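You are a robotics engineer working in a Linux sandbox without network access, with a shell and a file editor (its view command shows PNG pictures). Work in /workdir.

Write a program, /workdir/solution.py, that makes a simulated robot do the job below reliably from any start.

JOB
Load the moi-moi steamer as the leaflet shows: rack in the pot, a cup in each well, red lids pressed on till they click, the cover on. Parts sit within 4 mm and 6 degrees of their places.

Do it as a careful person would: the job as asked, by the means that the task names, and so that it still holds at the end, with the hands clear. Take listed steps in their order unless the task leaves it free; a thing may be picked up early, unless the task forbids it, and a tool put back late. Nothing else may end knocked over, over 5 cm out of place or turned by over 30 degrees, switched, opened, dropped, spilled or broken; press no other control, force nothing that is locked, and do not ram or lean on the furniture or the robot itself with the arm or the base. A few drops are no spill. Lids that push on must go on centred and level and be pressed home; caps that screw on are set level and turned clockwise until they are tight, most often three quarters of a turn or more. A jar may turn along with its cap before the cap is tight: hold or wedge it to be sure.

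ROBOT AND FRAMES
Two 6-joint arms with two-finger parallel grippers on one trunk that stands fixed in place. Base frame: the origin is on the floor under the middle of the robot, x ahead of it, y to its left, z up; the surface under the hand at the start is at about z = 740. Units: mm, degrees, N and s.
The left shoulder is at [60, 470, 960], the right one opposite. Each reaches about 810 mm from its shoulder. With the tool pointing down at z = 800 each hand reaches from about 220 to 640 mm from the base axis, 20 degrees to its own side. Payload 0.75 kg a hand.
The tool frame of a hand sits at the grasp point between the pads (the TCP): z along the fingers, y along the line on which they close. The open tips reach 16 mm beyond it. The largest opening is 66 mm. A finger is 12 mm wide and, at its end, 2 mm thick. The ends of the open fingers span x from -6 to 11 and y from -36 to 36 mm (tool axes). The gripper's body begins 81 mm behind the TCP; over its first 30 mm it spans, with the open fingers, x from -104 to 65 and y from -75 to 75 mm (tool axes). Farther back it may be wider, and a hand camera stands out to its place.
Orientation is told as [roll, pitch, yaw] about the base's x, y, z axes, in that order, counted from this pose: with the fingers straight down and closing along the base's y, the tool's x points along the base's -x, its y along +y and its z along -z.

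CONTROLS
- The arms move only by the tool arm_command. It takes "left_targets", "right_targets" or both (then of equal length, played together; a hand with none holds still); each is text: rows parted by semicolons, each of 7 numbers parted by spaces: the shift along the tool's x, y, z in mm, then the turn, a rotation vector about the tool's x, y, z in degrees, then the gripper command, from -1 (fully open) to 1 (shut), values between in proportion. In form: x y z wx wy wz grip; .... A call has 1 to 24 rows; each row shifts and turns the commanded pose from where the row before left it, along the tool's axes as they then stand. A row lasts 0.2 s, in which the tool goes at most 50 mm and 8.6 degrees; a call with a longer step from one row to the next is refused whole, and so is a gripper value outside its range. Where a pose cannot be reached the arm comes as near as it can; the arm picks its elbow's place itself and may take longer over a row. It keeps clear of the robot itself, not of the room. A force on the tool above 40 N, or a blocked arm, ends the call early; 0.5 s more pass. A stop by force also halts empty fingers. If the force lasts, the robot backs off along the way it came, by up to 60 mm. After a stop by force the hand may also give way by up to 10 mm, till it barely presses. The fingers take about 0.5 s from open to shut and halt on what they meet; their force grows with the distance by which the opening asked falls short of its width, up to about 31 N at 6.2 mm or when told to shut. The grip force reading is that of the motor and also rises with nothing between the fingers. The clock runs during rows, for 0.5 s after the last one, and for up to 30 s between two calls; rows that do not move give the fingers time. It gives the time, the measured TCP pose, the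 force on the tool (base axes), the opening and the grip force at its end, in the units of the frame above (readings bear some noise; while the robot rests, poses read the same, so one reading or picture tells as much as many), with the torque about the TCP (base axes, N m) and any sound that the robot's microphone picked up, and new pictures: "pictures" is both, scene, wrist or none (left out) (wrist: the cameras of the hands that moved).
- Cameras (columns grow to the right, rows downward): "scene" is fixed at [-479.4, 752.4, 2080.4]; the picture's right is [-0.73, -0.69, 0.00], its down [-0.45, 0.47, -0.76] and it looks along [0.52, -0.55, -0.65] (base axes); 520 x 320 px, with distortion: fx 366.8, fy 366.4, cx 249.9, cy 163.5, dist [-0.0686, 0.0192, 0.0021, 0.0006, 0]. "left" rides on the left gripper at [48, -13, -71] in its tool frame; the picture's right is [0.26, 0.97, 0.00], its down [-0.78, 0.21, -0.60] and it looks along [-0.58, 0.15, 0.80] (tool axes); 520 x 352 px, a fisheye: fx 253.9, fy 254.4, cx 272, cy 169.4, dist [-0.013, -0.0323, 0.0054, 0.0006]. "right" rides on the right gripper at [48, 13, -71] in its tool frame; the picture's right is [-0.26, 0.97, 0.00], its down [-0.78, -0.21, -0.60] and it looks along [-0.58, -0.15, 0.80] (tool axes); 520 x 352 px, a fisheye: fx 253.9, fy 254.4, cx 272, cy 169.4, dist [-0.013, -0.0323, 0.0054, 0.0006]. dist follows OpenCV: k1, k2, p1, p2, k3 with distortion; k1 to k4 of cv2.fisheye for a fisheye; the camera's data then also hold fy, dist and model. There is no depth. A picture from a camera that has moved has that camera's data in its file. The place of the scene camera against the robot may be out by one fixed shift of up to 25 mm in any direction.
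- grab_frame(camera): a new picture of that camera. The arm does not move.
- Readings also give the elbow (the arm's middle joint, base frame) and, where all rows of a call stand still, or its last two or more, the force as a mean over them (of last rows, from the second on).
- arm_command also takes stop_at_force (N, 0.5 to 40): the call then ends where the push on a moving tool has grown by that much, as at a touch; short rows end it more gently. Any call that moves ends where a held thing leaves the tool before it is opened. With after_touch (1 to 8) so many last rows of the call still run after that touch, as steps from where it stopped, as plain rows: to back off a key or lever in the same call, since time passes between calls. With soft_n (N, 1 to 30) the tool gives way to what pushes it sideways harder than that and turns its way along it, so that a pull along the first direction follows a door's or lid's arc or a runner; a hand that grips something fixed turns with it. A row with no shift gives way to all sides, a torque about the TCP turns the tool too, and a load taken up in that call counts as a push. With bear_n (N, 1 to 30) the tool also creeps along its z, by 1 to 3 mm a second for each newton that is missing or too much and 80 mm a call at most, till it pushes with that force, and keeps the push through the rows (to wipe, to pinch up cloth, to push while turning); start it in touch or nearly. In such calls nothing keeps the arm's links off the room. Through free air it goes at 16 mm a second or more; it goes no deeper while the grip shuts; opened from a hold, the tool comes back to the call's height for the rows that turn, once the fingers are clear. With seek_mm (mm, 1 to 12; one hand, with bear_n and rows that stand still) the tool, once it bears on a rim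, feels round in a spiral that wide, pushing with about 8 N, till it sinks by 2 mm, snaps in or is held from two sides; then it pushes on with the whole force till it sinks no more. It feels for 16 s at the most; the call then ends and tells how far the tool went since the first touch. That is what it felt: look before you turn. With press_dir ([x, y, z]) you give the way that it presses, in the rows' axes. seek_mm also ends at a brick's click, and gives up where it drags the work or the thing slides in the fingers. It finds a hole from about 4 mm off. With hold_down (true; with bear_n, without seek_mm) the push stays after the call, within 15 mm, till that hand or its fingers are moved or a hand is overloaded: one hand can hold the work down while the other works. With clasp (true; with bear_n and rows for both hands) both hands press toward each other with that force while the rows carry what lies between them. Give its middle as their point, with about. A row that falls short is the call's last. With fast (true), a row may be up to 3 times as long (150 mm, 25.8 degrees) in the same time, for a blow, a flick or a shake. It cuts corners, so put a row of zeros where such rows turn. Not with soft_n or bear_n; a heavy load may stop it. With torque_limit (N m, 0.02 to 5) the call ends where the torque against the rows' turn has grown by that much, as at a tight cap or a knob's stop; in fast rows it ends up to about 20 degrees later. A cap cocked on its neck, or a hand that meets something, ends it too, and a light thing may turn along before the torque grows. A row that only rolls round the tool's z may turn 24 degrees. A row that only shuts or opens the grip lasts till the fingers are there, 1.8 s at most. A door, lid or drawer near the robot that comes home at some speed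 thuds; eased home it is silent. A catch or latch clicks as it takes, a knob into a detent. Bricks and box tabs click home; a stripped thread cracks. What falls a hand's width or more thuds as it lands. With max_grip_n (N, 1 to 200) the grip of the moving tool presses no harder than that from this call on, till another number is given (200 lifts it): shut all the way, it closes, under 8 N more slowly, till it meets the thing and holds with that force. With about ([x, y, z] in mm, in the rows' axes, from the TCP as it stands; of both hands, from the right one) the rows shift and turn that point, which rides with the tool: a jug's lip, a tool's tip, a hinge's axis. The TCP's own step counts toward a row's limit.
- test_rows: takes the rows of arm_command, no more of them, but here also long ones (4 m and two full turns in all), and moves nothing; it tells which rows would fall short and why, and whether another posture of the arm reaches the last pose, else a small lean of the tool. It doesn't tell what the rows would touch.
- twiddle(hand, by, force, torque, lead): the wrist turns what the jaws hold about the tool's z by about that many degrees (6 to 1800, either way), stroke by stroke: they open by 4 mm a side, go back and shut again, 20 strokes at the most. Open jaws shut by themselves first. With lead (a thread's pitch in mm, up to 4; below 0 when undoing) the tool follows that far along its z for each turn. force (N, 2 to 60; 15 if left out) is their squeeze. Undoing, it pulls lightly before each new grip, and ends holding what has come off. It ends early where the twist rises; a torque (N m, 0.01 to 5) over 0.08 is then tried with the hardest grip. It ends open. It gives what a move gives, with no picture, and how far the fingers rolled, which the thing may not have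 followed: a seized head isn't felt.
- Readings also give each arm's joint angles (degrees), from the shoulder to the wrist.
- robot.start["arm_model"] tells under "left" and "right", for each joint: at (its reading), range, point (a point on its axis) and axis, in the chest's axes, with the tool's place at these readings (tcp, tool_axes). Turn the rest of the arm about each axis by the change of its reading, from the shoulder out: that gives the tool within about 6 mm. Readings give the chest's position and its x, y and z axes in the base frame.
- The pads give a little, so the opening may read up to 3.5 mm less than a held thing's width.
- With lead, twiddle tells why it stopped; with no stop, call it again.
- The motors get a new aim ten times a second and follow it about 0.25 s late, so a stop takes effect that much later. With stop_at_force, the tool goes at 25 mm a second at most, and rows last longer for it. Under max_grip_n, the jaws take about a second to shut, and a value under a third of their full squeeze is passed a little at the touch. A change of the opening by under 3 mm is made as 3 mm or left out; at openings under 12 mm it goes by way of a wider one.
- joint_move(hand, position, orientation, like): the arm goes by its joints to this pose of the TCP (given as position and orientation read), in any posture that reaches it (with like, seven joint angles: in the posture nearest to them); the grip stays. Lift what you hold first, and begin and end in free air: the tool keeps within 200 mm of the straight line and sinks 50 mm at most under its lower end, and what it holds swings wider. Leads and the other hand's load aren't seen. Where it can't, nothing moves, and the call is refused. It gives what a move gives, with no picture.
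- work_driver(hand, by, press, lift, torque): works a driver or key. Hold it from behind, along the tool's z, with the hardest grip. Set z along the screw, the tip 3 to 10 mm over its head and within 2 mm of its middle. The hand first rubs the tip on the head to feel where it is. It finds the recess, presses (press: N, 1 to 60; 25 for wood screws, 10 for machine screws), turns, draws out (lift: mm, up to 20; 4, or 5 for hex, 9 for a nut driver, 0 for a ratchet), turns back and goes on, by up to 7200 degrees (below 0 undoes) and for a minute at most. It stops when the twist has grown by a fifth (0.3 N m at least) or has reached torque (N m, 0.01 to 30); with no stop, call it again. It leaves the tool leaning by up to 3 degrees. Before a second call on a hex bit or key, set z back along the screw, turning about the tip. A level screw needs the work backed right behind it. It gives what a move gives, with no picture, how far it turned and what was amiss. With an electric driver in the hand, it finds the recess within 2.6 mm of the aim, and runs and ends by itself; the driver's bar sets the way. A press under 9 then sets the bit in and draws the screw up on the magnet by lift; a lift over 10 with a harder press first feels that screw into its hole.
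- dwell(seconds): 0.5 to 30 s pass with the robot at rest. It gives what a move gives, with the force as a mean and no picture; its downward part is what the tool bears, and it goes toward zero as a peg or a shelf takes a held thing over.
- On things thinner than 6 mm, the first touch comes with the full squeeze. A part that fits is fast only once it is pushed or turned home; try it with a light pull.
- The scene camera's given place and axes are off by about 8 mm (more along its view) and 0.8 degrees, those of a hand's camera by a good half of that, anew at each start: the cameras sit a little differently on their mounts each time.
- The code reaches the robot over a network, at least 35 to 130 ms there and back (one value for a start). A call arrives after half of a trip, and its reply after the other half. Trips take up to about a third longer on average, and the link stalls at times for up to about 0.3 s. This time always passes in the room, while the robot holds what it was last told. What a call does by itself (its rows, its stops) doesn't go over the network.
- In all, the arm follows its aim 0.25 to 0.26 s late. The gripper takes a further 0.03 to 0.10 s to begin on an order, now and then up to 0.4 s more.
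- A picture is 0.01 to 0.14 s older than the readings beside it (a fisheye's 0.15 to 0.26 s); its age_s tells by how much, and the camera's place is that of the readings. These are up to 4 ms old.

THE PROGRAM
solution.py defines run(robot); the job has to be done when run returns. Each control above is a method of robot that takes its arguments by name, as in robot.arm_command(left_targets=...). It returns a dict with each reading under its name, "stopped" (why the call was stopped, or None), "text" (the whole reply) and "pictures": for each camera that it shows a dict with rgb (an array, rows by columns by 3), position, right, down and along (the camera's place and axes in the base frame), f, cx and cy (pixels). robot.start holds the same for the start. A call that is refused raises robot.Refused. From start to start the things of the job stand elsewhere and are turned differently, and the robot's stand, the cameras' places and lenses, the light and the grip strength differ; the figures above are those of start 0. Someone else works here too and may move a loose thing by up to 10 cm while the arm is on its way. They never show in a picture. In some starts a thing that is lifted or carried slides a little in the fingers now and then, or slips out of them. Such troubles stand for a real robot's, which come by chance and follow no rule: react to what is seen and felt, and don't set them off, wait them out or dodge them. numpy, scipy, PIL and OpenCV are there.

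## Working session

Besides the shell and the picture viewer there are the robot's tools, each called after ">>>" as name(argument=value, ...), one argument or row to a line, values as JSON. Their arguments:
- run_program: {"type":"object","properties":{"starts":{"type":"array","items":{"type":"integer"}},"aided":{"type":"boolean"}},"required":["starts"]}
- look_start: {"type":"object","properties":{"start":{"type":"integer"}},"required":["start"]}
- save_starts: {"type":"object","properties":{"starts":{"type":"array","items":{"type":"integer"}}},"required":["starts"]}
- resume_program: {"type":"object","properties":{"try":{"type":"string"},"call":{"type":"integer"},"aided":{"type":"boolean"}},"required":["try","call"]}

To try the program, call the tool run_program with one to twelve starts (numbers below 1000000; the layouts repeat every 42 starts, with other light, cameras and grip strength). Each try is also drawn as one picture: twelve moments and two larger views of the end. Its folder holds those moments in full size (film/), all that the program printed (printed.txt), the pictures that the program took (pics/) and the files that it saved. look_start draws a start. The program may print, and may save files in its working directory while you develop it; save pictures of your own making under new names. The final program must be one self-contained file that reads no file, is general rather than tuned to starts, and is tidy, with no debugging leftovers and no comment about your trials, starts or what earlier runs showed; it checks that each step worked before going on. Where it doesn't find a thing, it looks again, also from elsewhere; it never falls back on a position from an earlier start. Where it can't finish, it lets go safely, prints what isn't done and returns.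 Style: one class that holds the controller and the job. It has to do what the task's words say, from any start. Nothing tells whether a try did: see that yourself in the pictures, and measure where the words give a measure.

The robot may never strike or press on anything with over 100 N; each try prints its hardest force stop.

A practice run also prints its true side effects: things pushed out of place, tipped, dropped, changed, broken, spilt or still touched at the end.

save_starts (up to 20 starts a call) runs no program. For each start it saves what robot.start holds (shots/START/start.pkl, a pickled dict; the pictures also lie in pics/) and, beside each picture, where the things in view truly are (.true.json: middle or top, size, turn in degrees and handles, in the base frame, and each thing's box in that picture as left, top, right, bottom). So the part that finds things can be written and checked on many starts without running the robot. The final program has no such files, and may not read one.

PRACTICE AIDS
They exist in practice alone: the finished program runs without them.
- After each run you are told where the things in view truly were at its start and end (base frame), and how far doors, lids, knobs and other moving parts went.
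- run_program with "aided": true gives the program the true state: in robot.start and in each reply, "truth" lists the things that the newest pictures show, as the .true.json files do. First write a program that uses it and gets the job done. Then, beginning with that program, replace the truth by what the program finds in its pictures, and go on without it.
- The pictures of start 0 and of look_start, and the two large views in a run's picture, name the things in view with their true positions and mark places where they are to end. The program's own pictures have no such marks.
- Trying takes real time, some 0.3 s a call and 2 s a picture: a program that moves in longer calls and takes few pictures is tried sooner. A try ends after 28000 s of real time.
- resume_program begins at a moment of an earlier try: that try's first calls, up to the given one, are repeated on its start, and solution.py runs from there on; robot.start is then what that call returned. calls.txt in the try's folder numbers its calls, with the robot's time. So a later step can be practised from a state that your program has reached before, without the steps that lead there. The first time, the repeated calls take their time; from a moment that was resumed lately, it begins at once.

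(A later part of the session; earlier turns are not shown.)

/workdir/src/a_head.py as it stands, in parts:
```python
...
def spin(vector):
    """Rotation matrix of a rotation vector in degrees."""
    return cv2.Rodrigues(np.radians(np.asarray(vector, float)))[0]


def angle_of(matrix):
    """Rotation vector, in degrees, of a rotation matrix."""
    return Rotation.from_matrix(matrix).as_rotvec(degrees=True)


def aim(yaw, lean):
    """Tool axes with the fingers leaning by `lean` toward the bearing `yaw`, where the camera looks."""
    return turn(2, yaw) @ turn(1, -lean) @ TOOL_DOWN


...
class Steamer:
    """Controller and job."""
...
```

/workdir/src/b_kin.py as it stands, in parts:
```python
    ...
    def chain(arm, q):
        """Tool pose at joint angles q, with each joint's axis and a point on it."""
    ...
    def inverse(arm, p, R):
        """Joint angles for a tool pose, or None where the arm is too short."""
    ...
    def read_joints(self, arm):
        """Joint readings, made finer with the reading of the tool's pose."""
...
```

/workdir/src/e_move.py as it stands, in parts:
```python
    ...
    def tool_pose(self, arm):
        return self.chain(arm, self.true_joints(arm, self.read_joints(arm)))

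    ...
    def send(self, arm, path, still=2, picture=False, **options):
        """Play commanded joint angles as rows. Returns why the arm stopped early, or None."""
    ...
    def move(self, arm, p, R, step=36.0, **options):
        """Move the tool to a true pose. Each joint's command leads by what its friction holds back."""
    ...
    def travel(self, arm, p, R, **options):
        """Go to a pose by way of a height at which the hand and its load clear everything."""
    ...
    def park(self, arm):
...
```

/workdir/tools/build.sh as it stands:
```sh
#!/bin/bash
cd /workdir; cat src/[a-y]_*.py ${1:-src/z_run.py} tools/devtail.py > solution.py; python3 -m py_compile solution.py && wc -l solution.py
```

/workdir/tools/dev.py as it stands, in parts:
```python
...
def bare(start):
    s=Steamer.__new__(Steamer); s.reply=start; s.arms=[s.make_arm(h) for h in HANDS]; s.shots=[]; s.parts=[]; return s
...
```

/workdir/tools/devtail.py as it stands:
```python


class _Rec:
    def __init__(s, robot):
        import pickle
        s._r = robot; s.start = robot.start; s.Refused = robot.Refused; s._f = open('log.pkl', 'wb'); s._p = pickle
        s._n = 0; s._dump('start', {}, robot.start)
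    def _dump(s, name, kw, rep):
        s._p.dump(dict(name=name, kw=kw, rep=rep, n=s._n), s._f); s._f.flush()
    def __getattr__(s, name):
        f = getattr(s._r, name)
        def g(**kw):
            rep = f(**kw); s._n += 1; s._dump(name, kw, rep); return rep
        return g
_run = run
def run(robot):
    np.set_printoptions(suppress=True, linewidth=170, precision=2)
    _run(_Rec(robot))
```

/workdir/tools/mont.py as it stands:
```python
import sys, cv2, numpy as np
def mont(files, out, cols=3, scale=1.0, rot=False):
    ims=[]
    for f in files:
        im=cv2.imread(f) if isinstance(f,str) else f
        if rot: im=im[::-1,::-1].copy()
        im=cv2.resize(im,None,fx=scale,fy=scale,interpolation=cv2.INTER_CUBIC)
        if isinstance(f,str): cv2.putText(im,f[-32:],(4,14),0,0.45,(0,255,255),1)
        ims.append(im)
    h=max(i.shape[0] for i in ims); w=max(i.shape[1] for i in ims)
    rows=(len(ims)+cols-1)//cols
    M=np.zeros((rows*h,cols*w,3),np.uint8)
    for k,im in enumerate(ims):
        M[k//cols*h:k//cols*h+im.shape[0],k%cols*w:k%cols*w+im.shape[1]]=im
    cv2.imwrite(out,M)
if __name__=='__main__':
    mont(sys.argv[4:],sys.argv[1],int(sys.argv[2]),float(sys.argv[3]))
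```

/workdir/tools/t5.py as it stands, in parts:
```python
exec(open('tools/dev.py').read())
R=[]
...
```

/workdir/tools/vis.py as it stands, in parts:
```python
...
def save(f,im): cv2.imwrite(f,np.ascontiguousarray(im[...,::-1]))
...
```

>>> run_program(
  starts=[0,12,26,33],
  aided=true,
)

```text
start 0: the program ran to its end; ended at 129 s after 66 calls; force stops 0; side effects: none; picture: runs/009_start0/film.png
truly, at the start (base frame, mm): steamer pot middle [540.0, 114.0, 790.0], turned 4.0 degrees; steamer rack middle [590.0, 355.0, 782.0], turned -90.0 degrees; moi-moi cup middle [275.0, 116.0, 765.0], turned -120.0 degrees; moi-moi cup middle [556.0, 527.0, 765.0], turned -143.0 degrees; moi-moi cup middle [444.0, 357.0, 765.0], turned 86.0 degrees; moi-moi cup middle [747.0, 474.0, 765.0], turned 74.0 degrees; moi-moi cup middle [417.0, 475.0, 765.0], turned -103.0 degrees; steamer cover middle [595.0, -160.0, 760.0], turned -90.0 degrees; red cup lid middle [432.0, -61.0, 746.0], turned -89.0 degrees; red cup lid middle [325.0, -32.0, 746.0], turned 121.0 degrees; red cup lid middle [360.0, -243.0, 746.0], turned -108.0 degrees; red cup lid middle [644.0, -375.0, 746.0], turned 33.0 degrees; red cup lid middle [436.0, -413.0, 746.0], turned 103.0 degrees
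truly, at the end (base frame, mm): steamer pot middle [540.0, 114.0, 790.0], turned 4.0 degrees; steamer rack middle [590.0, 355.0, 782.0], turned -90.0 degrees; moi-moi cup middle [275.0, 116.0, 765.0], turned -120.0 degrees; moi-moi cup middle [556.0, 527.0, 765.0], turned -143.0 degrees; moi-moi cup middle [444.0, 357.0, 765.0], turned 86.0 degrees; moi-moi cup middle [747.0, 474.0, 765.0], turned 74.0 degrees; moi-moi cup middle [417.0, 475.0, 765.0], turned -103.0 degrees; steamer cover middle [595.0, -160.0, 760.0], turned -90.0 degrees; red cup lid middle [432.0, -61.0, 746.0], turned -89.0 degrees; red cup lid middle [325.0, -32.0, 746.0], turned 121.0 degrees; red cup lid middle [360.0, -243.0, 746.0], turned -108.0 degrees; red cup lid middle [644.0, -375.0, 746.0], turned 33.0 degrees; red cup lid middle [436.0, -413.0, 746.0], turned 103.0 degrees
1  0.47 0.57] [ 0.11  0.06 -0.08] [ 0.03  0.04  0.03  0.   -0.16  0.15] [1 0 0 0 1 0]
  s 3 [0.25 0.07 0.23] [ 0.04 -0.07 -0.05] [-0.01  0.01  0.02  0.09 -0.03  0.02] [1 1 1 0 0 1]
[[-0.32 -1.76  0.3   0.51 -0.28 -0.27]
 [ 0.38 -0.32  0.7   0.75 -0.25  0.12]]
r [-1.3  -0.57  1.46] [ 0.77 -0.53 -0.6 ] True
r [ 4.62  6.99 -9.48] [0.53 0.9  0.33] True
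r [-1.25 -1.02  3.43] [-0.28 -0.47 -0.48] True
r [-1.32  1.48 -0.41] [0.01 0.02 0.71] True
r [-0.43 -3.1   3.2 ] [-0.44 -0.59 -1.03] True
r [ 0.64  4.87 -1.64] [-0.11  0.17  1.05] True
r [ 0.15 -2.3   2.6 ] [-0.39 -0.36 -0.54] True
  s 0 [ 0.62  2.62 -1.25] [-0.08 -0.6   0.48] [-0.27 -0.42  0.42  0.57  0.26  0.03] [1 1 0 1 0 0]
  s 1 [-4.3  -1.99 -5.07] [-0.98  0.78  0.56] [-0.19 -0.31 -0.28 -0.24 -0.66  0.45] [0 0 1 1 1 0]
  s 2 [ 1.21 -0.97 -0.59] [-0.23 -0.36 -0.44] [-0.03 -0.01 -0.1   0.65  0.11 -0.71] [0 0 0 0 0 1]
  s 3 [0.92 0.79 1.92] [ 0.16 -0.31  0.18] [-0.01  0.08  0.2   0.15  0.02  0.13] [0 0 0 1 1 0]
  s 0 [1.37 0.78 1.26] [ 0.31  0.08 -0.2 ] [ 0.16 -0.05  0.3  -0.27 -0.04  0.06] [0 1 1 1 0 1]
  s 1 [-0.   -0.81 -0.96] [ 0.05  0.21 -0.  ] [ 0.14  0.01 -0.21 -0.3   0.12  0.26] [1 0 1 0 0 1]
  s 2 [ 0.06 -1.29 -0.72] [-0.16  0.11 -0.05] [ 0.09  0.03 -0.16 -0.02 -0.07  0.05] [1 0 0 0 1 1]
  s 3 [0.63 0.31 1.56] [ 0.08 -0.04 -0.07] [ 0.04  0.05  0.21  0.   -0.18 -0.03] [1 0 0 0 0 1]
  s 0 [0.55 0.86 1.73] [ 0.23 -0.24 -0.03] [-0.03  0.12  0.09  0.11  0.11 -0.11] [0 1 1 1 0 0]
  s 1 [ 0.98 -0.24  0.39] [0.32 0.12 0.07] [ 0.23  0.07 -0.09 -0.43  0.2   0.49] [0 1 1 1 1 0]
  s 2 [-1.4  -0.53 -1.27] [-0.25  0.22  0.04] [-0.08 -0.06 -0.1  -0.05 -0.17 -0.03] [1 1 0 0 1 1]
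  s 3 [0.41 0.29 0.72] [-0.   -0.34  0.02] [-0.09  0.07 -0.01  0.37  0.12 -0.21] [0 0 0 0 0 1]
  s 0 [-0.22 -0.2   0.79] [ 0.07 -0.07 -0.19] [-0.04  0.17 -0.15  0.1   0.08 -0.28] [0 1 1 1 0 0]
  s 0 [-0.57  0.16 -1.54] [-0.32  0.01  0.09] [-0.11 -0.28  0.16  0.11 -0.18 -0.01] [1 1 0 1 1 1]
  s 1 [0.42 0.52 0.72] [ 0.25  0.03 -0.07] [ 0.07  0.06  0.08 -0.13  0.09  0.02] [0 0 1 1 0 1]
  s 2 [ 0.33 -0.94 -1.99] [ 0.05  0.04 -0.15] [ 0.1   0.05 -0.47 -0.05  0.43 -0.13] [1 1 1 0 1 1]
  s 3 [-1.22 -1.38 -0.18] [-0.45  0.03 -0.08] [-0.11  0.03 -0.16  0.12 -0.34 -0.16] [1 1 0 0 1 0]
  s 0 [1.24 2.67 3.11] [ 0.56 -0.33 -0.02] [-0.02  0.04  0.59  0.06 -0.   -0.06] [0 1 1 1 0 1]
  s 1 [ 0.32 -0.19 -0.73] [ 0.01 -0.02  0.04] [ 0.03 -0.02 -0.11  0.03  0.16  0.03] [0 1 1 1 0 0]
[[-0.38 -0.8  -0.64  0.35  0.02 -0.38]
 [ 0.15  0.7   0.13  0.44  0.12  0.12]]

start 12: the program ran to its end; ended at 129 s after 65 calls; force stops 0; side effects: none; picture: runs/009_start12/film.png
truly, at the start (base frame, mm): steamer pot middle [600.0, -50.0, 790.0], turned 0.0 degrees; steamer rack middle [766.0, 354.0, 782.0], turned -9.0 degrees; moi-moi cup middle [422.0, 271.0, 765.0], turned -147.0 degrees; moi-moi cup middle [342.0, -31.0, 765.0], turned 178.0 degrees; moi-moi cup middle [602.0, 264.0, 765.0], turned 6.0 degrees; moi-moi cup middle [490.0, 137.0, 765.0], turned 54.0 degrees; moi-moi cup middle [313.0, 104.0, 765.0], turned 90.0 degrees; steamer cover middle [617.0, -317.0, 760.0], turned -93.0 degrees; red cup lid middle [667.0, 154.0, 746.0], turned 133.0 degrees; red cup lid middle [361.0, -233.0, 746.0], turned -129.0 degrees; red cup lid middle [417.0, -442.0, 746.0], turned 86.0 degrees; red cup lid middle [667.0, -512.0, 746.0], turned -177.0 degrees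; red cup lid middle [450.0, -209.0, 746.0], turned 3.0 degrees
truly, at the end (base frame, mm): steamer pot middle [600.0, -50.0, 790.0], turned 0.0 degrees; steamer rack middle [766.0, 354.0, 782.0], turned -9.0 degrees; moi-moi cup middle [422.0, 271.0, 765.0], turned -147.0 degrees; moi-moi cup middle [342.0, -31.0, 765.0], turned 178.0 degrees; moi-moi cup middle [602.0, 264.0, 765.0], turned 6.0 degrees; moi-moi cup middle [490.0, 137.0, 765.0], turned 54.0 degrees; moi-moi cup middle [313.0, 104.0, 765.0], turned 90.0 degrees; steamer cover middle [617.0, -317.0, 760.0], turned -93.0 degrees; red cup lid middle [667.0, 154.0, 746.0], turned 133.0 degrees; red cup lid middle [361.0, -233.0, 746.0], turned -129.0 degrees; red cup lid middle [417.0, -442.0, 746.0], turned 86.0 degrees; red cup lid middle [667.0, -512.0, 746.0], turned -177.0 degrees; red cup lid middle [450.0, -209.0, 746.0], turned 3.0 degrees
.69 -1.53] [ 0.25 -0.03  0.08] [-0.08 -0.09 -0.19  0.1   0.02 -0.2 ] [1 1 0 1 1 0]
  s 2 [ 0.38 -0.33  0.5 ] [-0.15  0.19  0.09] [ 0.12 -0.02  0.18 -0.23 -0.08  0.11] [0 0 0 1 1 0]
  s 3 [0.19 0.16 1.31] [-0.29  0.15  0.06] [ 0.12  0.25 -0.14 -0.24  0.12  0.11] [1 0 1 0 0 1]
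[[-0.23 -1.21 -0.41 -0.34  0.22 -0.1 ]
 [ 0.36  0.44  0.24 -0.02  0.22  0.3 ]]
r [-0.61 -0.22  2.22] [ 0.13 -0.55 -0.63] True
r [ 4.59  3.49 -8.48] [0.33 0.89 0.34] True
r [-0.48 -2.09 -0.18] [-0.54 -0.03 -0.05] True
r [-0.99  1.49  0.43] [0.01 0.19 0.33] True
r [ 1.32 -0.76 -0.13] [-1.15 -0.06 -0.51] True
r [-1.04  0.88  2.85] [ 0.71 -0.77  0.42] True
r [-1.11 -4.46  1.93] [-0.49  0.04 -0.28] True
  s 0 [ 2.63  1.09 -5.39] [-0.4  -0.1  -0.04] [ 0.06 -0.97  0.63  0.35  0.07 -0.1 ] [1 1 0 1 0 0]
  s 1 [-0.77 -0.91  0.51] [-0.2   0.25  0.36] [ 0.06  0.08  0.02 -0.23 -0.41  0.5 ] [1 0 1 1 1 0]
  s 2 [ 0.88 -0.77 -1.07] [-0.04 -0.43  0.17] [ 0.    0.07 -0.38  0.39  0.5   0.05] [1 1 1 0 0 1]
  s 3 [-0.62 -0.54 -1.19] [-0.17  0.07 -0.01] [-0.04 -0.03 -0.15  0.05 -0.   -0.07] [1 1 0 1 1 1]
  s 0 [-0.81 -1.41 -0.37] [-0.13  0.04 -0.09] [-0.01  0.2  -0.4   0.08  0.07 -0.14] [0 1 1 1 0 0]
  s 1 [-0.39 -0.41 -1.17] [-0.15  0.06 -0.08] [-0.03 -0.07 -0.08  0.08 -0.01 -0.15] [0 1 0 1 1 0]
  s 2 [0.01 2.61 4.21] [ 0.64 -0.03 -0.03] [-0.04  0.21  0.39 -0.38 -0.05  0.08] [0 0 0 1 1 0]
  s 3 [ 0.4  -0.5  -0.07] [-0.28 -0.01 -0.13] [-0.01 -0.1   0.2   0.24 -0.33 -0.24] [0 1 1 0 0 1]
  s 0 [-0.32  0.14 -0.66] [ 0.15  0.21 -0.03] [ 0.06 -0.03 -0.08 -0.32  0.13  0.16] [0 0 1 1 0 0]
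  s 0 [0.09 0.03 0.32] [ 0.05 -0.28  0.15] [-0.06  0.12 -0.17  0.22  0.25  0.  ] [1 1 1 0 0 1]
  s 0 [-0.67 -0.38 -2.87] [-0.39  0.28  0.29] [-0.03 -0.33 -0.01 -0.05 -0.06  0.3 ] [1 1 0 1 1 1]
  s 1 [-0.5  0.5  0.7] [0.04 0.15 0.06] [-0.02 -0.02  0.2  -0.15 -0.18  0.12] [0 0 0 0 0 1]
  s 2 [0.97 1.47 1.74] [ 0.63 -0.31 -0.13] [ 0.03  0.23 -0.    0.02  0.44 -0.2 ] [0 0 1 0 0 1]
  s 3 [-0.1  -0.89  1.34] [-0.11 -0.03 -0.28] [ 0.02  0.15 -0.02  0.03 -0.26 -0.22] [0 1 1 0 1 0]
  s 0 [0.67 0.82 0.35] [ 0.11 -0.    0.21] [ 0.03 -0.09  0.24 -0.    0.    0.25] [0 1 1 0 0 1]
  s 1 [-0.18 -0.92  0.01] [-0.28  0.09 -0.25] [ 0.03 -0.07  0.09 -0.02 -0.36 -0.15] [1 0 1 0 0 1]
  s 2 [ 0.26 -0.82  0.42] [-0.29 -0.1  -0.19] [-0.   -0.05  0.11  0.17 -0.34 -0.18] [1 0 1 0 0 0]
  s 3 [0.51 0.71 0.33] [ 0.16 -0.18  0.16] [-0.03  0.02  0.03  0.13  0.18  0.06] [1 0 1 1 0 0]
[[-0.26 -1.53  0.09  0.33 -0.45 -0.19]
 [ 0.32  0.05  0.79  0.59 -0.29  0.3 ]]

start 26: the program ran to its end; ended at 139 s after 68 calls; force stops 0; side effects: none; picture: runs/009_start26/film.png
truly, at the start (base frame, mm): steamer pot middle [609.0, 41.0, 790.0], turned 0.0 degrees; steamer rack middle [589.0, 280.0, 782.0], turned 1.0 degrees; moi-moi cup middle [369.0, 389.0, 765.0], turned -152.0 degrees; moi-moi cup middle [335.0, 193.0, 765.0], turned 76.0 degrees; moi-moi cup middle [774.0, 459.0, 765.0], turned 175.0 degrees; moi-moi cup middle [475.0, 447.0, 765.0], turned -104.0 degrees; moi-moi cup middle [457.0, 539.0, 765.0], turned -158.0 degrees; steamer cover middle [645.0, -210.0, 760.0], turned -90.0 degrees; red cup lid middle [369.0, -118.0, 746.0], turned 46.0 degrees; red cup lid middle [452.0, -210.0, 746.0], turned -98.0 degrees; red cup lid middle [369.0, 10.0, 746.0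], turned -78.0 degrees; red cup lid middle [419.0, -472.0, 746.0], turned 52.0 degrees; red cup lid middle [624.0, -460.0, 746.0], turned -10.0 degrees
truly, at the end (base frame, mm): steamer pot middle [609.0, 41.0, 790.0], turned 0.0 degrees; steamer rack middle [589.0, 280.0, 782.0], turned 1.0 degrees; moi-moi cup middle [369.0, 389.0, 765.0], turned -152.0 degrees; moi-moi cup middle [335.0, 193.0, 765.0], turned 76.0 degrees; moi-moi cup middle [774.0, 459.0, 765.0], turned 175.0 degrees; moi-moi cup middle [475.0, 447.0, 765.0], turned -104.0 degrees; moi-moi cup middle [457.0, 539.0, 765.0], turned -158.0 degrees; steamer cover middle [645.0, -210.0, 760.0], turned -90.0 degrees; red cup lid middle [369.0, -118.0, 746.0], turned 46.0 degrees; red cup lid middle [452.0, -210.0, 746.0], turned -98.0 degrees; red cup lid middle [369.0, 10.0, 746.0], turned -78.0 degrees; red cup lid middle [419.0, -472.0, 746.0], turned 52.0 degrees; red cup lid middle [624.0, -460.0, 746.0], turned -10.0 degrees
.46] [-0.4  -0.2   0.07] [-0.04 -0.09  0.3   0.01  0.21 -0.16] [1 0 1 0 0 1]
[[-0.51 -1.3  -0.1   0.34 -0.08 -0.54]
 [ 0.32  0.41  0.72  0.34 -0.08  0.12]]
r [-0.49  0.19  0.98] [ 0.26 -0.43 -0.58] True
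r [ 2.23  5.06 -9.36] [0.77 0.95 0.29] True
r [-0.33 -0.39  5.62] [-0.07 -0.71 -0.26] True
r [-1.01  1.27  0.22] [-0.24 -0.16  0.42] True
r [ 1.73 -0.19  5.67] [-0.22 -0.54 -0.17] True
r [-1.    1.81  1.22] [ 0.75 -0.81  0.22] True
r [-0.78 -4.15  2.05] [-0.6  -0.2  -0.15] True
  s 0 [2.44 5.55 2.95] [ 0.47 -0.63  0.14] [-0.21 -0.52  1.36  0.34 -0.09 -0.18] [1 1 0 1 0 0]
  s 1 [-0.72  1.69 -1.42] [0.12 0.14 0.15] [-0.09 -0.27  0.17 -0.23  0.13  0.14] [0 0 1 1 0 0]
  s 2 [-1.07 -1.86 -0.64] [-0.13  0.13 -0.17] [ 0.01  0.26 -0.55  0.01  0.11 -0.17] [0 0 1 0 1 1]
  s 3 [-0.61 -1.12  0.46] [-0.02  0.06 -0.17] [ 0.01  0.24 -0.32  0.    0.02 -0.17] [0 1 0 0 1 0]
  s 0 [0.8  1.53 2.83] [ 0.58 -0.35  0.2 ] [ 0.01  0.27 -0.01 -0.1   0.42  0.27] [0 1 1 1 0 0]
  s 1 [-0.62 -1.1  -2.56] [-0.43  0.3   0.03] [ 0.02 -0.25  0.   -0.03 -0.27  0.06] [0 1 1 0 1 1]
  s 2 [-0.48 -2.12 -2.63] [-0.67  0.36  0.02] [ 0.06 -0.24  0.02  0.06 -0.53  0.05] [0 0 1 0 0 1]
  s 3 [ 0.11  0.57 -0.5 ] [ 0.17  0.11 -0.05] [ 0.04 -0.09  0.04 -0.22  0.13  0.08] [1 0 1 1 0 1]
  s 0 [ 1.17 -0.22  2.06] [ 0.09  0.04 -0.05] [ 0.16  0.1   0.24 -0.13 -0.29  0.15] [0 0 0 0 1 0]
  s 1 [1.32 1.43 0.45] [ 0.55 -0.32 -0.18] [ 0.03  0.03 -0.08 -0.01  0.69 -0.14] [1 1 1 0 0 1]
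  s 2 [-0.26 -1.35 -0.4 ] [-0.42 -0.13  0.1 ] [-0.06  0.05 -0.12  0.39 -0.21 -0.11] [1 1 0 0 1 0]
  s 3 [ 0.29 -0.38 -0.24] [-0.47 -0.08  0.11] [-0.07 -0.18  0.33  0.39 -0.5  -0.12] [0 1 0 1 0 0]
  s 0 [0.85 3.47 4.33] [ 0.68 -0.27  0.03] [-0.08  0.12  0.54 -0.17  0.05  0.02] [0 1 1 1 0 0]
  s 1 [-0.13 -0.29 -0.07] [-0.46  0.09  0.16] [-0.05 -0.18  0.39  0.2  -0.64  0.02] [0 1 1 0 1 0]
  s 0 [ 0.04  0.93 -0.38] [ 0.34 -0.31  0.15] [-0.1   0.14 -0.31  0.16  0.59 -0.11] [1 1 0 1 1 1]
  s 1 [ 0.34 -0.08 -0.29] [0.22 0.03 0.22] [ 0.07  0.16 -0.3  -0.07  0.39  0.23] [0 1 0 1 1 0]
  s 0 [ 0.75 -0.91 -1.64] [-0.41  0.08  0.42] [ 0.06 -0.24  0.05  0.16 -0.13  0.47] [1 1 1 0 0 1]
  s 1 [-0.08 -1.42 -1.79] [-0.4   0.15 -0.16] [ 0.06 -0.18 -0.08  0.01 -0.19 -0.07] [1 0 1 1 0 1]
  s 2 [1.   2.54 2.21] [ 0.67 -0.11 -0.15] [ 0.06  0.04  0.46 -0.18  0.15 -0.07] [1 0 0 1 0 0]
  s 3 [-0.14 -0.85 -0.02] [-0.38  0.16 -0.13] [ 0.03 -0.16  0.23 -0.01 -0.5   0.  ] [1 1 1 0 1 0]
[[-0.44 -1.18 -0.29  0.14 -0.18 -0.23]
 [ 0.25  0.15  0.88  0.19 -0.17  0.53]]

start 33: the program ran to its end; ended at 134 s after 70 calls; force stops 0; side effects: none; picture: runs/009_start33/film.png
truly, at the start (base frame, mm): steamer pot middle [612.0, -83.0, 790.0], turned 0.0 degrees; steamer rack middle [640.0, 155.0, 782.0], turned -90.0 degrees; moi-moi cup middle [378.0, 289.0, 765.0], turned -26.0 degrees; moi-moi cup middle [371.0, -62.0, 765.0], turned -21.0 degrees; moi-moi cup middle [505.0, 352.0, 765.0], turned -33.0 degrees; moi-moi cup middle [758.0, 326.0, 765.0], turned 157.0 degrees; moi-moi cup middle [596.0, 399.0, 765.0], turned 12.0 degrees; steamer cover middle [629.0, -359.0, 760.0], turned -92.0 degrees; red cup lid middle [420.0, -332.0, 746.0], turned 88.0 degrees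; red cup lid middle [302.0, -379.0, 746.0], turned 18.0 degrees; red cup lid middle [670.0, -545.0, 746.0], turned -75.0 degrees; red cup lid middle [345.0, -226.0, 746.0], turned -109.0 degrees; red cup lid middle [424.0, -506.0, 746.0], turned 107.0 degrees
truly, at the end (base frame, mm): steamer pot middle [612.0, -83.0, 790.0], turned 0.0 degrees; steamer rack middle [640.0, 155.0, 782.0], turned -90.0 degrees; moi-moi cup middle [378.0, 289.0, 765.0], turned -26.0 degrees; moi-moi cup middle [371.0, -62.0, 765.0], turned -21.0 degrees; moi-moi cup middle [505.0, 352.0, 765.0], turned -33.0 degrees; moi-moi cup middle [758.0, 326.0, 765.0], turned 157.0 degrees; moi-moi cup middle [596.0, 399.0, 765.0], turned 12.0 degrees; steamer cover middle [629.0, -359.0, 760.0], turned -92.0 degrees; red cup lid middle [420.0, -332.0, 746.0], turned 88.0 degrees; red cup lid middle [302.0, -379.0, 746.0], turned 18.0 degrees; red cup lid middle [670.0, -545.0, 746.0], turned -75.0 degrees; red cup lid middle [345.0, -226.0, 746.0], turned -109.0 degrees; red cup lid middle [424.0, -506.0, 746.0], turned 107.0 degrees
0.82 -0.62  0.04  0.09 -0.2 ]
 [ 0.08  0.56  0.09  0.22  0.21 -0.09]]
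r [-0.05 -0.27  3.07] [-0.12 -0.74 -0.09] True
r [ 4.31  2.47 -9.28] [0.21 1.23 0.31] True
r [-1.16 -0.98 -2.03] [-0.49  0.1  -0.38] True
r [-0.15  0.05 -0.24] [ 0.23 -0.21  0.57] True
r [ 0.65  0.8  -5.41] [-1.43  0.25 -0.6 ] True
r [-0.06 -0.42  1.88] [ 0.45 -0.63  0.12] True
r [-0.07 -1.53  0.86] [ 0.05 -0.1   0.14] True
  s 0 [ 0.86 -3.25 -5.8 ] [-0.89  0.37 -0.2 ] [ 0.2  -0.51 -0.13  0.21 -0.31 -0.07] [1 1 0 1 0 0]
  s 1 [1.2  1.88 1.39] [ 0.06 -0.28  0.08] [-0.07 -0.22  0.62  0.23 -0.2  -0.07] [1 0 0 1 0 0]
  s 2 [0.13 2.83 3.1 ] [ 0.75 -0.23  0.1 ] [-0.07  0.17  0.19 -0.27  0.39  0.12] [0 0 1 1 0 0]
  s 3 [ 1.81 -1.3  -0.65] [-0.36 -0.1  -0.25] [ 0.12 -0.16  0.19  0.37 -0.27 -0.26] [0 1 1 0 1 1]
  s 0 [ 1.14 -1.58  0.05] [-0.06 -0.18 -0.32] [ 0.11  0.16 -0.28  0.29  0.16 -0.33] [1 1 1 1 0 0]
  s 1 [-1.41 -2.19 -4.15] [-0.61  0.45  0.13] [ 0.03 -0.26 -0.27 -0.1  -0.23  0.2 ] [1 1 0 1 1 0]
  s 2 [-0.41 -0.04 -1.64] [-0.29 -0.07  0.04] [-0.12 -0.19  0.03  0.29 -0.05 -0.19] [1 0 0 0 0 1]
  s 3 [0.39 1.24 2.03] [ 0.36 -0.29  0.07] [-0.05  0.17  0.03  0.04  0.25  0.01] [0 0 1 1 0 0]
  s 0 [0.45 0.14 1.79] [ 0.27 -0.12  0.05] [ 0.06  0.23 -0.08 -0.1   0.14  0.16] [0 1 0 1 1 0]
  s 1 [0.41 0.32 0.75] [ 0.25 -0.06  0.05] [ 0.06  0.1  -0.06 -0.14  0.2   0.17] [1 1 0 0 1 1]
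  s 2 [-0.51 -1.12 -2.54] [-0.69  0.37 -0.02] [-0.01 -0.4   0.32  0.1  -0.7  -0.08] [1 1 0 0 1 1]
  s 3 [0.39 1.81 0.38] [0.26 0.   0.04] [-0.02 -0.17  0.34 -0.18  0.04  0.09] [1 0 1 1 0 0]
  s 0 [-0.02 -0.11  0.61] [-0.05 -0.18  0.07] [-0.06  0.1  -0.06  0.22  0.02 -0.08] [1 1 1 0 0 1]
  s 0 [-0.19  0.91 -2.11] [0.22 0.24 0.19] [ 0.04 -0.15 -0.08 -0.26  0.4   0.22] [1 1 0 1 1 1]
  s 1 [-0.5   0.78  0.25] [ 0.18 -0.02  0.23] [-0.08  0.08 -0.06 -0.03  0.19  0.13] [1 0 0 0 1 1]
  s 2 [-0.   -0.43  0.39] [ 0.01  0.02 -0.26] [ 0.04  0.07 -0.04 -0.06 -0.07 -0.2 ] [0 1 0 0 1 1]
  s 3 [ 0.34  0.15 -0.53] [-0.11  0.06 -0.29] [ 0.05 -0.23  0.3  -0.05 -0.24 -0.19] [1 1 0 0 0 0]
  s 0 [1.12 1.26 1.92] [ 0.43 -0.32  0.15] [0.   0.19 0.08 0.15 0.27 0.06] [1 1 1 0 0 1]
  s 1 [-0.03 -0.7  -0.02] [-0.15 -0.03  0.05] [-0.01  0.05 -0.11  0.09 -0.05  0.02] [1 1 1 1 1 1]
  s 2 [-0.38 -1.05 -0.56] [-0.31  0.01  0.09] [-0.04 -0.01 -0.15  0.12 -0.13  0.04] [1 1 0 1 0 1]
  s 3 [-0.79 -0.14 -0.85] [-0.17  0.14 -0.15] [-0.04 -0.14  0.07 -0.1  -0.17 -0.13] [0 1 0 1 0 1]
[[-0.12 -1.51  0.19  0.5  -0.47 -0.27]
 [ 0.37 -0.05  0.57  0.62 -0.06  0.11]]
```

```bash
cd /workdir; cat >> tools/dev.py <<'E'
def load(run):
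    L=[]
    with open(glob.glob(f'runs/{run}*/log.pkl')[0],'rb') as f:
        while True:
            try: L.append(pickle.load(f))
            except EOFError: break
    return L
E
cat > tools/t6.py <<'E'
exec(open('tools/dev.py').read())
import matplotlib; matplotlib.use('Agg'); import matplotlib.pyplot as plt
fig,ax=plt.subplots(6,2,figsize=(16,12))
for c,run in enumerate(('009_start26','009_start12')):
    L=load(run); s=bare(L[0]['rep']); a=s.arms[1]; t=s.chain(a,s.read_joints(a)); p,R=t.p,t.R; C=[];Q=[]
    for e in L[1:]:
        if 'right_targets' not in e['kw']: continue
        for r in e['kw']['right_targets'].split(';'):
            r=np.array(r.split(),float); p=p+R@r[:3]; R=R@spin(r[3:6])
        s.reply=e['rep']; C.append(s.inverse(a,p,R)); Q.append(s.read_joints(a))
    C=np.array(C);Q=np.array(Q); n=22
    print(run); print(np.c_[np.diff(C,axis=0),np.diff(Q,axis=0),(C-Q)[1:]][-n:].round(2))
E
python3 tools/t6.py 2>&1 | tail -50
```

```text
Traceback (most recent call last):
  File "/workdir/tools/t6.py", line 2, in <module>
    import matplotlib; matplotlib.use('Agg'); import matplotlib.pyplot as plt
    ^^^^^^^^^^^^^^^^^
ModuleNotFoundError: No module named 'matplotlib'
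```

```bash
cd /workdir; sed -i '/matplotlib/d;/plt\./d' tools/t6.py; python3 tools/t6.py 2>&1 | tail -50
```

```text
009_start26
[[   3.64   25.53   -7.52   -4.04  -42.5   -38.15    3.85   25.01   -7.61   -4.38  -41.82  -37.12    0.14    0.16   -0.06    0.42   -0.59   -0.51]
 [  -0.64   -1.57    1.95    0.34   -0.09   -0.18   -0.12   -0.25    1.18    0.57   -0.22   -0.32   -0.39   -1.16    0.7     0.19   -0.46   -0.36]
 [  -0.09   -0.27    0.17   -0.45    0.6     0.86   -0.1    -0.54    0.72   -0.24    0.02    0.31   -0.38   -0.89    0.16   -0.02    0.12    0.18]
 [   0.01    1.31   -1.11    0.01    0.11   -0.72    0.      0.02   -0.23    0.      0.09    0.     -0.37    0.4    -0.72   -0.02    0.14   -0.54]
 [  -0.      1.66    2.18    0.25   -3.63   -0.24   -0.      1.39    1.34    0.14   -3.45   -0.51   -0.37    0.67    0.13    0.08   -0.04   -0.27]
 [   0.      0.27   -0.01   -0.21    0.73    0.72   -0.01    0.52   -0.01   -0.07    0.69    0.21   -0.36    0.42    0.13   -0.05   -0.      0.25]
 [  -0.     -1.52   -0.     -0.03   -0.32    0.06   -0.05   -0.01   -0.02   -0.1     0.26    0.01   -0.32   -1.09    0.15    0.01   -0.59    0.3 ]
 [   0.52   -0.24   -0.      0.14   -0.53    0.05    0.02   -0.15   -0.02    0.28   -0.67   -0.02    0.18   -1.18    0.17   -0.13   -0.45    0.38]
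 [  -0.78   -0.04   -0.93   -0.13    0.62   -0.87   -0.38   -0.14   -0.29   -0.01    0.47   -0.38   -0.22   -1.09   -0.48   -0.26   -0.31   -0.11]
 [   0.56    1.59    0.85   -0.13   -0.45    0.64    0.12    0.07    0.33   -0.12   -0.98    0.29    0.21    0.44    0.05   -0.27    0.23    0.24]
 [   0.03    0.03   -0.61   -0.01    0.69   -0.5     0.09   -0.02    0.03   -0.4     0.9    -0.03    0.15    0.49   -0.59    0.12    0.02   -0.23]
 [  -0.44    0.05   -0.12    0.13   -0.21   -0.11    0.01    0.23   -0.45    0.      0.28    0.     -0.29    0.31   -0.26    0.26   -0.48   -0.34]
 [  -0.07    1.      1.69    0.42   -2.72   -0.17    0.01    0.87    0.83    0.59   -2.77   -0.19   -0.37    0.43    0.6     0.09   -0.43   -0.32]
 [  -0.08    0.12    0.54   -0.52    0.5     0.02   -0.03    0.31    0.16   -0.36    0.69   -0.     -0.42    0.25    0.98   -0.07   -0.62   -0.3 ]
 [   9.61    4.76  -16.61  -12.95   34.24  132.17    9.14    4.61  -15.16  -13.27   33.65  131.73    0.05    0.4    -0.47    0.25   -0.03    0.13]
 [  -0.66    0.14   -0.31    0.16    0.59   -0.67   -0.17   -0.01   -0.01    0.23    0.2    -0.34   -0.44    0.55   -0.77    0.18    0.36   -0.21]
 [   0.56    1.33    2.99   -0.33   -2.93    1.21    0.01    1.57    1.5    -0.3    -2.44    0.4     0.11    0.31    0.72    0.15   -0.13    0.6 ]
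 [   0.06   -1.59    0.05    0.2    -0.13    0.47    0.     -0.06    0.13    0.16    0.06    0.54    0.17   -1.22    0.64    0.19   -0.32    0.53]
 [   0.06   -0.18   -1.49    0.01   -0.19   -0.77   -0.     -0.22   -0.54    0.19   -0.33    0.      0.22   -1.18   -0.3     0.01   -0.17   -0.24]
 [   0.06    1.53    1.41   -0.04    0.65   -0.07    0.03    0.19    0.23   -0.17    0.65   -0.08    0.25    0.15    0.88    0.14   -0.17   -0.24]
 [   0.     -2.5    -3.02    0.11    2.95   -0.64   -0.01   -1.04   -1.7     0.04    2.57   -0.35    0.26   -1.31   -0.44    0.21    0.21   -0.53]
 [ -72.5   -50.82   51.15   12.18   -8.35 -134.04  -72.36  -51.71   50.83   13.51   -8.47 -134.81    0.12   -0.41   -0.13   -1.11    0.33    0.24]]
009_start12
[[  16.78  -12.31    4.94    5.39   17.64  187.86   16.    -12.83    5.34    5.13   17.34  187.09    0.39   -0.61    0.33    0.44   -0.02    0.46]
 [   0.      0.      0.      0.      0.      0.      0.14   -0.05   -0.01    0.03    0.      0.12    0.25   -0.56    0.34    0.42   -0.02    0.34]
 [   3.78   26.2    -7.37   -4.3   -42.77  -38.14    3.71   25.51   -7.     -4.65  -41.96  -37.2     0.32    0.12   -0.03    0.77   -0.83   -0.6 ]
 [   0.06   -2.63    1.43    0.35    0.94   -0.1     0.     -1.05    0.6     0.58    0.48   -0.6     0.38   -1.46    0.8     0.53   -0.37   -0.1 ]
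 [   0.06    1.67    0.02   -0.67   -0.88    0.84    0.06    0.      0.4    -0.62   -0.91    0.45    0.38    0.21    0.42    0.48   -0.34    0.3 ]
 [   0.      0.07   -0.83    0.45    0.5     0.05    0.04    0.11   -0.23    0.34    0.5     0.12    0.34    0.17   -0.18    0.59   -0.34    0.23]
 [  -0.59    1.38    2.46    0.09   -3.06   -0.45   -0.03    1.18    1.89    0.01   -3.13    0.01   -0.23    0.37    0.39    0.68   -0.27   -0.24]
 [  -0.01    0.2    -1.03    0.08    0.07   -0.14    0.02    0.27   -0.32    0.01    0.08    0.01   -0.26    0.3    -0.32    0.75   -0.27   -0.39]
 [  -0.     -1.8    -0.08    0.08   -0.01   -0.15    0.01   -0.29   -0.47    0.45    0.04   -0.23   -0.27   -1.22    0.07    0.38   -0.32   -0.31]
 [  -0.04    1.73    0.71   -0.38   -0.      0.62   -0.03    0.31    0.19   -0.62    0.28    0.32   -0.27    0.2     0.59    0.62   -0.6    -0.01]
 [  -0.27   -1.47    0.11    0.33   -0.29   -0.85   -0.33   -0.01    0.2     0.65   -0.42   -0.71   -0.21   -1.25    0.5     0.3    -0.48   -0.16]
 [   0.65    2.6     0.96   -0.29   -2.1     0.25    0.12    1.03    1.14   -0.51   -2.35    0.1     0.32    0.32    0.33    0.52   -0.23   -0.  ]
 [   9.03    5.06  -16.3   -13.08   35.13  131.6     9.06    5.38  -16.01  -13.03   35.19  131.31    0.29   -0.01    0.05    0.47   -0.28    0.29]
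 [  -0.57   -1.73   -0.01   -0.05   -0.07    0.3    -0.01   -0.31   -0.21    0.1     0.11    0.18   -0.26   -1.43    0.24    0.32   -0.47    0.41]
 [  -0.02   -0.02    0.27   -0.15   -0.18    0.12   -0.05   -0.25    0.2    -0.17   -0.62    0.32   -0.23   -1.2     0.31    0.34   -0.02    0.21]
 [   0.      1.42   -0.      0.02    0.44   -0.27    0.01    0.08    0.02   -0.01    0.71    0.01   -0.24    0.14    0.3     0.36   -0.29   -0.07]
 [   0.      1.32    1.85   -0.07   -3.22    0.7    -0.01    1.4     1.59   -0.04   -3.22    0.17   -0.23    0.05    0.55    0.33   -0.29    0.46]
 [   0.55   -1.57    0.24   -0.      0.      0.25    0.01   -0.02    0.15    0.01    0.36    0.41    0.32   -1.5     0.65    0.32   -0.65    0.3 ]
 [   0.03   -0.07    0.09    0.      0.     -0.53    0.03   -0.02   -0.02   -0.19   -0.02    0.02    0.31   -1.55    0.76    0.5    -0.63   -0.24]
 [   0.     -0.05    0.11    0.14   -0.34   -0.18    0.02   -0.07    0.08    0.05   -0.52   -0.24    0.29   -1.53    0.79    0.59   -0.45   -0.19]
 [   0.03   -1.15   -2.52    0.07    3.06   -0.64    0.02   -1.23   -1.51    0.11    2.79   -0.49    0.29   -1.45   -0.22    0.55   -0.18   -0.34]
 [ -72.44  -50.44   50.42   12.25   -7.9  -133.84  -72.14  -51.43   50.02   13.57   -8.23 -134.3     0.     -0.47    0.17   -0.77    0.14    0.13]]
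```

```bash
cd /workdir; cat > tools/exp2.py <<'E'


def run(robot):
    s = Steamer(robot); a = s.arms[1]
    s.park(s.arms[0])
    p, R = np.array([340., -40, 900]), aim(60, 15)
    s.travel(a, p + [0, 0, 30], R); s.move(a, p, R)
    def row(d, n=1, still=2, **kw):
        d = np.array(d, float) @ R / n
        s.reply = robot.arm_command(right_targets=';'.join(['%.4f %.4f %.4f 0 0 0 -1' % tuple(d)] * n + ['0 0 0 0 0 0 -1'] * still), **kw)
        t = s.tool_pose(a); return np.r_[t.p - p, angle_of(t.R @ R.T)]
    def rep(name, X):
        X = np.array(X); print(name, 'mean', X.mean(0), 'sd', X.std(0), 't', s.reply['time_s']); return X
    rep('still', [row([0, 0, 0]) for i in range(6)])
    rep('tiny', [row([0, 0, -.002]) for i in range(10)])
    rep('tiny2', [row([0, 0, .05 * (-1) ** i]) for i in range(10)])
    X = np.array([row([0, 0, -.5]) for i in range(12)]); print(X[:, :3].T)
    for name, kw in (('1row', dict(n=1)), ('8rows', dict(n=8)), ('force', dict(n=2, stop_at_force=30)), ('long still', dict(n=1, still=10)), ('no still', dict(n=1, still=0))):
        X = []
        for i in range(8):
            row([0, 0, 20], still=0); X.append(row([0, 0, -20], **kw))
        rep(name, X)
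    for i in range(5): print(row([0, 0, -8], n=2, still=1)[:3], s.reply['right_ft_force'], s.reply['right_moment'])
    s.park(a)
E
tools/build.sh tools/exp2.py
```

```text
694 solution.py
```

>>> run_program(
  starts=[26],
)

```text
start 26: the program ran to its end; ended at 176 s after 128 calls; force stops 0; side effects: none; picture: runs/010_start26/film.png
truly, at the start (base frame, mm): steamer pot middle [609.0, 41.0, 790.0], turned 0.0 degrees; steamer rack middle [589.0, 280.0, 782.0], turned 1.0 degrees; moi-moi cup middle [369.0, 389.0, 765.0], turned -152.0 degrees; moi-moi cup middle [335.0, 193.0, 765.0], turned 76.0 degrees; moi-moi cup middle [774.0, 459.0, 765.0], turned 175.0 degrees; moi-moi cup middle [475.0, 447.0, 765.0], turned -104.0 degrees; moi-moi cup middle [457.0, 539.0, 765.0], turned -158.0 degrees; steamer cover middle [645.0, -210.0, 760.0], turned -90.0 degrees; red cup lid middle [369.0, -118.0, 746.0], turned 46.0 degrees; red cup lid middle [452.0, -210.0, 746.0], turned -98.0 degrees; red cup lid middle [369.0, 10.0, 746.0], turned -78.0 degrees; red cup lid middle [419.0, -472.0, 746.0], turned 52.0 degrees; red cup lid middle [624.0, -460.0, 746.0], turned -10.0 degrees
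truly, at the end (base frame, mm): steamer pot middle [609.0, 41.0, 790.0], turned 0.0 degrees; steamer rack middle [589.0, 280.0, 782.0], turned 1.0 degrees; moi-moi cup middle [369.0, 389.0, 765.0], turned -152.0 degrees; moi-moi cup middle [335.0, 193.0, 765.0], turned 76.0 degrees; moi-moi cup middle [774.0, 459.0, 765.0], turned 175.0 degrees; moi-moi cup middle [475.0, 447.0, 765.0], turned -104.0 degrees; moi-moi cup middle [457.0, 539.0, 765.0], turned -158.0 degrees; steamer cover middle [645.0, -210.0, 760.0], turned -90.0 degrees; red cup lid middle [369.0, -118.0, 746.0], turned 46.0 degrees; red cup lid middle [452.0, -210.0, 746.0], turned -98.0 degrees; red cup lid middle [369.0, 10.0, 746.0], turned -78.0 degrees; red cup lid middle [419.0, -472.0, 746.0], turned 52.0 degrees; red cup lid middle [624.0, -460.0, 746.0], turned -10.0 degrees
still mean [ 0.76 -1.88 -0.43 -0.4  -0.46 -0.18] sd [0.27 0.17 0.5  0.06 0.04 0.01] t 14.8
tiny mean [-0.2  -2.11 -2.05 -0.6  -0.36 -0.1 ] sd [0.36 0.06 0.5  0.07 0.02 0.05] t 27.3
tiny2 mean [-1.02 -2.12 -3.33 -0.75 -0.28 -0.05] sd [0.16 0.04 0.35 0.03 0.02 0.02] t 39.8
[[-1.13 -1.22 -1.01 -1.   -0.83 -0.81 -0.56 -0.63 -0.61 -0.59 -0.41 -0.47]
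 [-1.86 -1.86 -1.54 -1.62 -1.27 -1.24 -0.46 -0.66 -0.62 -0.6  -0.05 -0.1 ]
 [-4.13 -4.22 -4.33 -4.52 -5.31 -5.55 -5.38 -5.88 -6.11 -6.32 -7.17 -7.47]]
1row mean [-0.4   0.64 -6.44 -0.37 -0.53 -0.04] sd [0.6  0.73 1.49 0.08 0.05 0.01] t 71.8
8rows mean [ 0.5   2.79 -5.13 -0.32 -0.58  0.01] sd [0.28 0.64 0.57 0.04 0.02 0.01] t 99.9
force mean [ 0.79  3.94 -5.73 -0.37 -0.54  0.02] sd [0.32 0.42 0.8  0.06 0.03 0.02] t 121.5
long still mean [ 0.52  3.89 -5.44 -0.39 -0.53 -0.01] sd [0.1  0.17 0.69 0.04 0.02 0.03] t 151.1
no still mean [ 0.82  3.81 -5.78 -0.35 -0.49 -0.03] sd [0.28 0.33 0.47 0.03 0.02 0.01] t 164.6
[  1.21   4.53 -13.54] [1.1, 1.8, 3.1] [-0.06, 0.07, 0.01]
[  0.83   4.15 -22.08] [0.5, -0.1, 3.6] [-0.04, 0.05, 0.05]
[  1.01   4.51 -29.26] [0.4, 0.5, 2.8] [-0.06, 0.07, 0.03]
[  1.13   5.   -37.48] [0.3, 1.2, 2.9] [-0.07, 0.05, -0.05]
[  1.62   5.7  -45.27] [1.1, 0.8, 3.6] [-0.11, 0.07, -0.01]
```

```bash
cd /workdir; cat > tools/exp3.py <<'E'


def run(robot):
    s = Steamer(robot); a = s.arms[1]
    s.park(s.arms[0])
    p, R = np.array([340., -40, 900]), aim(60, 15)
    s.travel(a, p + [0, 0, 30], R); s.move(a, p, R)
    out = []
    for j, d in ((4, .15), (2, .25), (1, .3), (3, .15), (0, .15)):
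        for k in [1] * 8 + [-1] * 10 + [1] * 4:
            q = a.command.copy(); q[j] += d * k
            s.send(a, [q], still=1); out.append(np.r_[j, s.reply['time_s'], q, s.read_joints(a)])
    np.save('out.npy', np.array(out))
    s.park(a)
E
tools/build.sh tools/exp3.py
```

```text
684 solution.py
```

>>> run_program(
  starts=[26],
  aided=true,
)

```text
start 26: the program ran to its end; ended at 128 s after 115 calls; force stops 0; side effects: none; picture: runs/011_start26/film.png
truly, at the start (base frame, mm): steamer pot middle [609.0, 41.0, 790.0], turned 0.0 degrees; steamer rack middle [589.0, 280.0, 782.0], turned 1.0 degrees; moi-moi cup middle [369.0, 389.0, 765.0], turned -152.0 degrees; moi-moi cup middle [335.0, 193.0, 765.0], turned 76.0 degrees; moi-moi cup middle [774.0, 459.0, 765.0], turned 175.0 degrees; moi-moi cup middle [475.0, 447.0, 765.0], turned -104.0 degrees; moi-moi cup middle [457.0, 539.0, 765.0], turned -158.0 degrees; steamer cover middle [645.0, -210.0, 760.0], turned -90.0 degrees; red cup lid middle [369.0, -118.0, 746.0], turned 46.0 degrees; red cup lid middle [452.0, -210.0, 746.0], turned -98.0 degrees; red cup lid middle [369.0, 10.0, 746.0], turned -78.0 degrees; red cup lid middle [419.0, -472.0, 746.0], turned 52.0 degrees; red cup lid middle [624.0, -460.0, 746.0], turned -10.0 degrees
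truly, at the end (base frame, mm): steamer pot middle [609.0, 41.0, 790.0], turned 0.0 degrees; steamer rack middle [589.0, 280.0, 782.0], turned 1.0 degrees; moi-moi cup middle [369.0, 389.0, 765.0], turned -152.0 degrees; moi-moi cup middle [335.0, 193.0, 765.0], turned 76.0 degrees; moi-moi cup middle [774.0, 459.0, 765.0], turned 175.0 degrees; moi-moi cup middle [475.0, 447.0, 765.0], turned -104.0 degrees; moi-moi cup middle [457.0, 539.0, 765.0], turned -158.0 degrees; steamer cover middle [645.0, -210.0, 760.0], turned -90.0 degrees; red cup lid middle [369.0, -118.0, 746.0], turned 46.0 degrees; red cup lid middle [452.0, -210.0, 746.0], turned -98.0 degrees; red cup lid middle [369.0, 10.0, 746.0], turned -78.0 degrees; red cup lid middle [419.0, -472.0, 746.0], turned 52.0 degrees; red cup lid middle [624.0, -460.0, 746.0], turned -10.0 degrees
```

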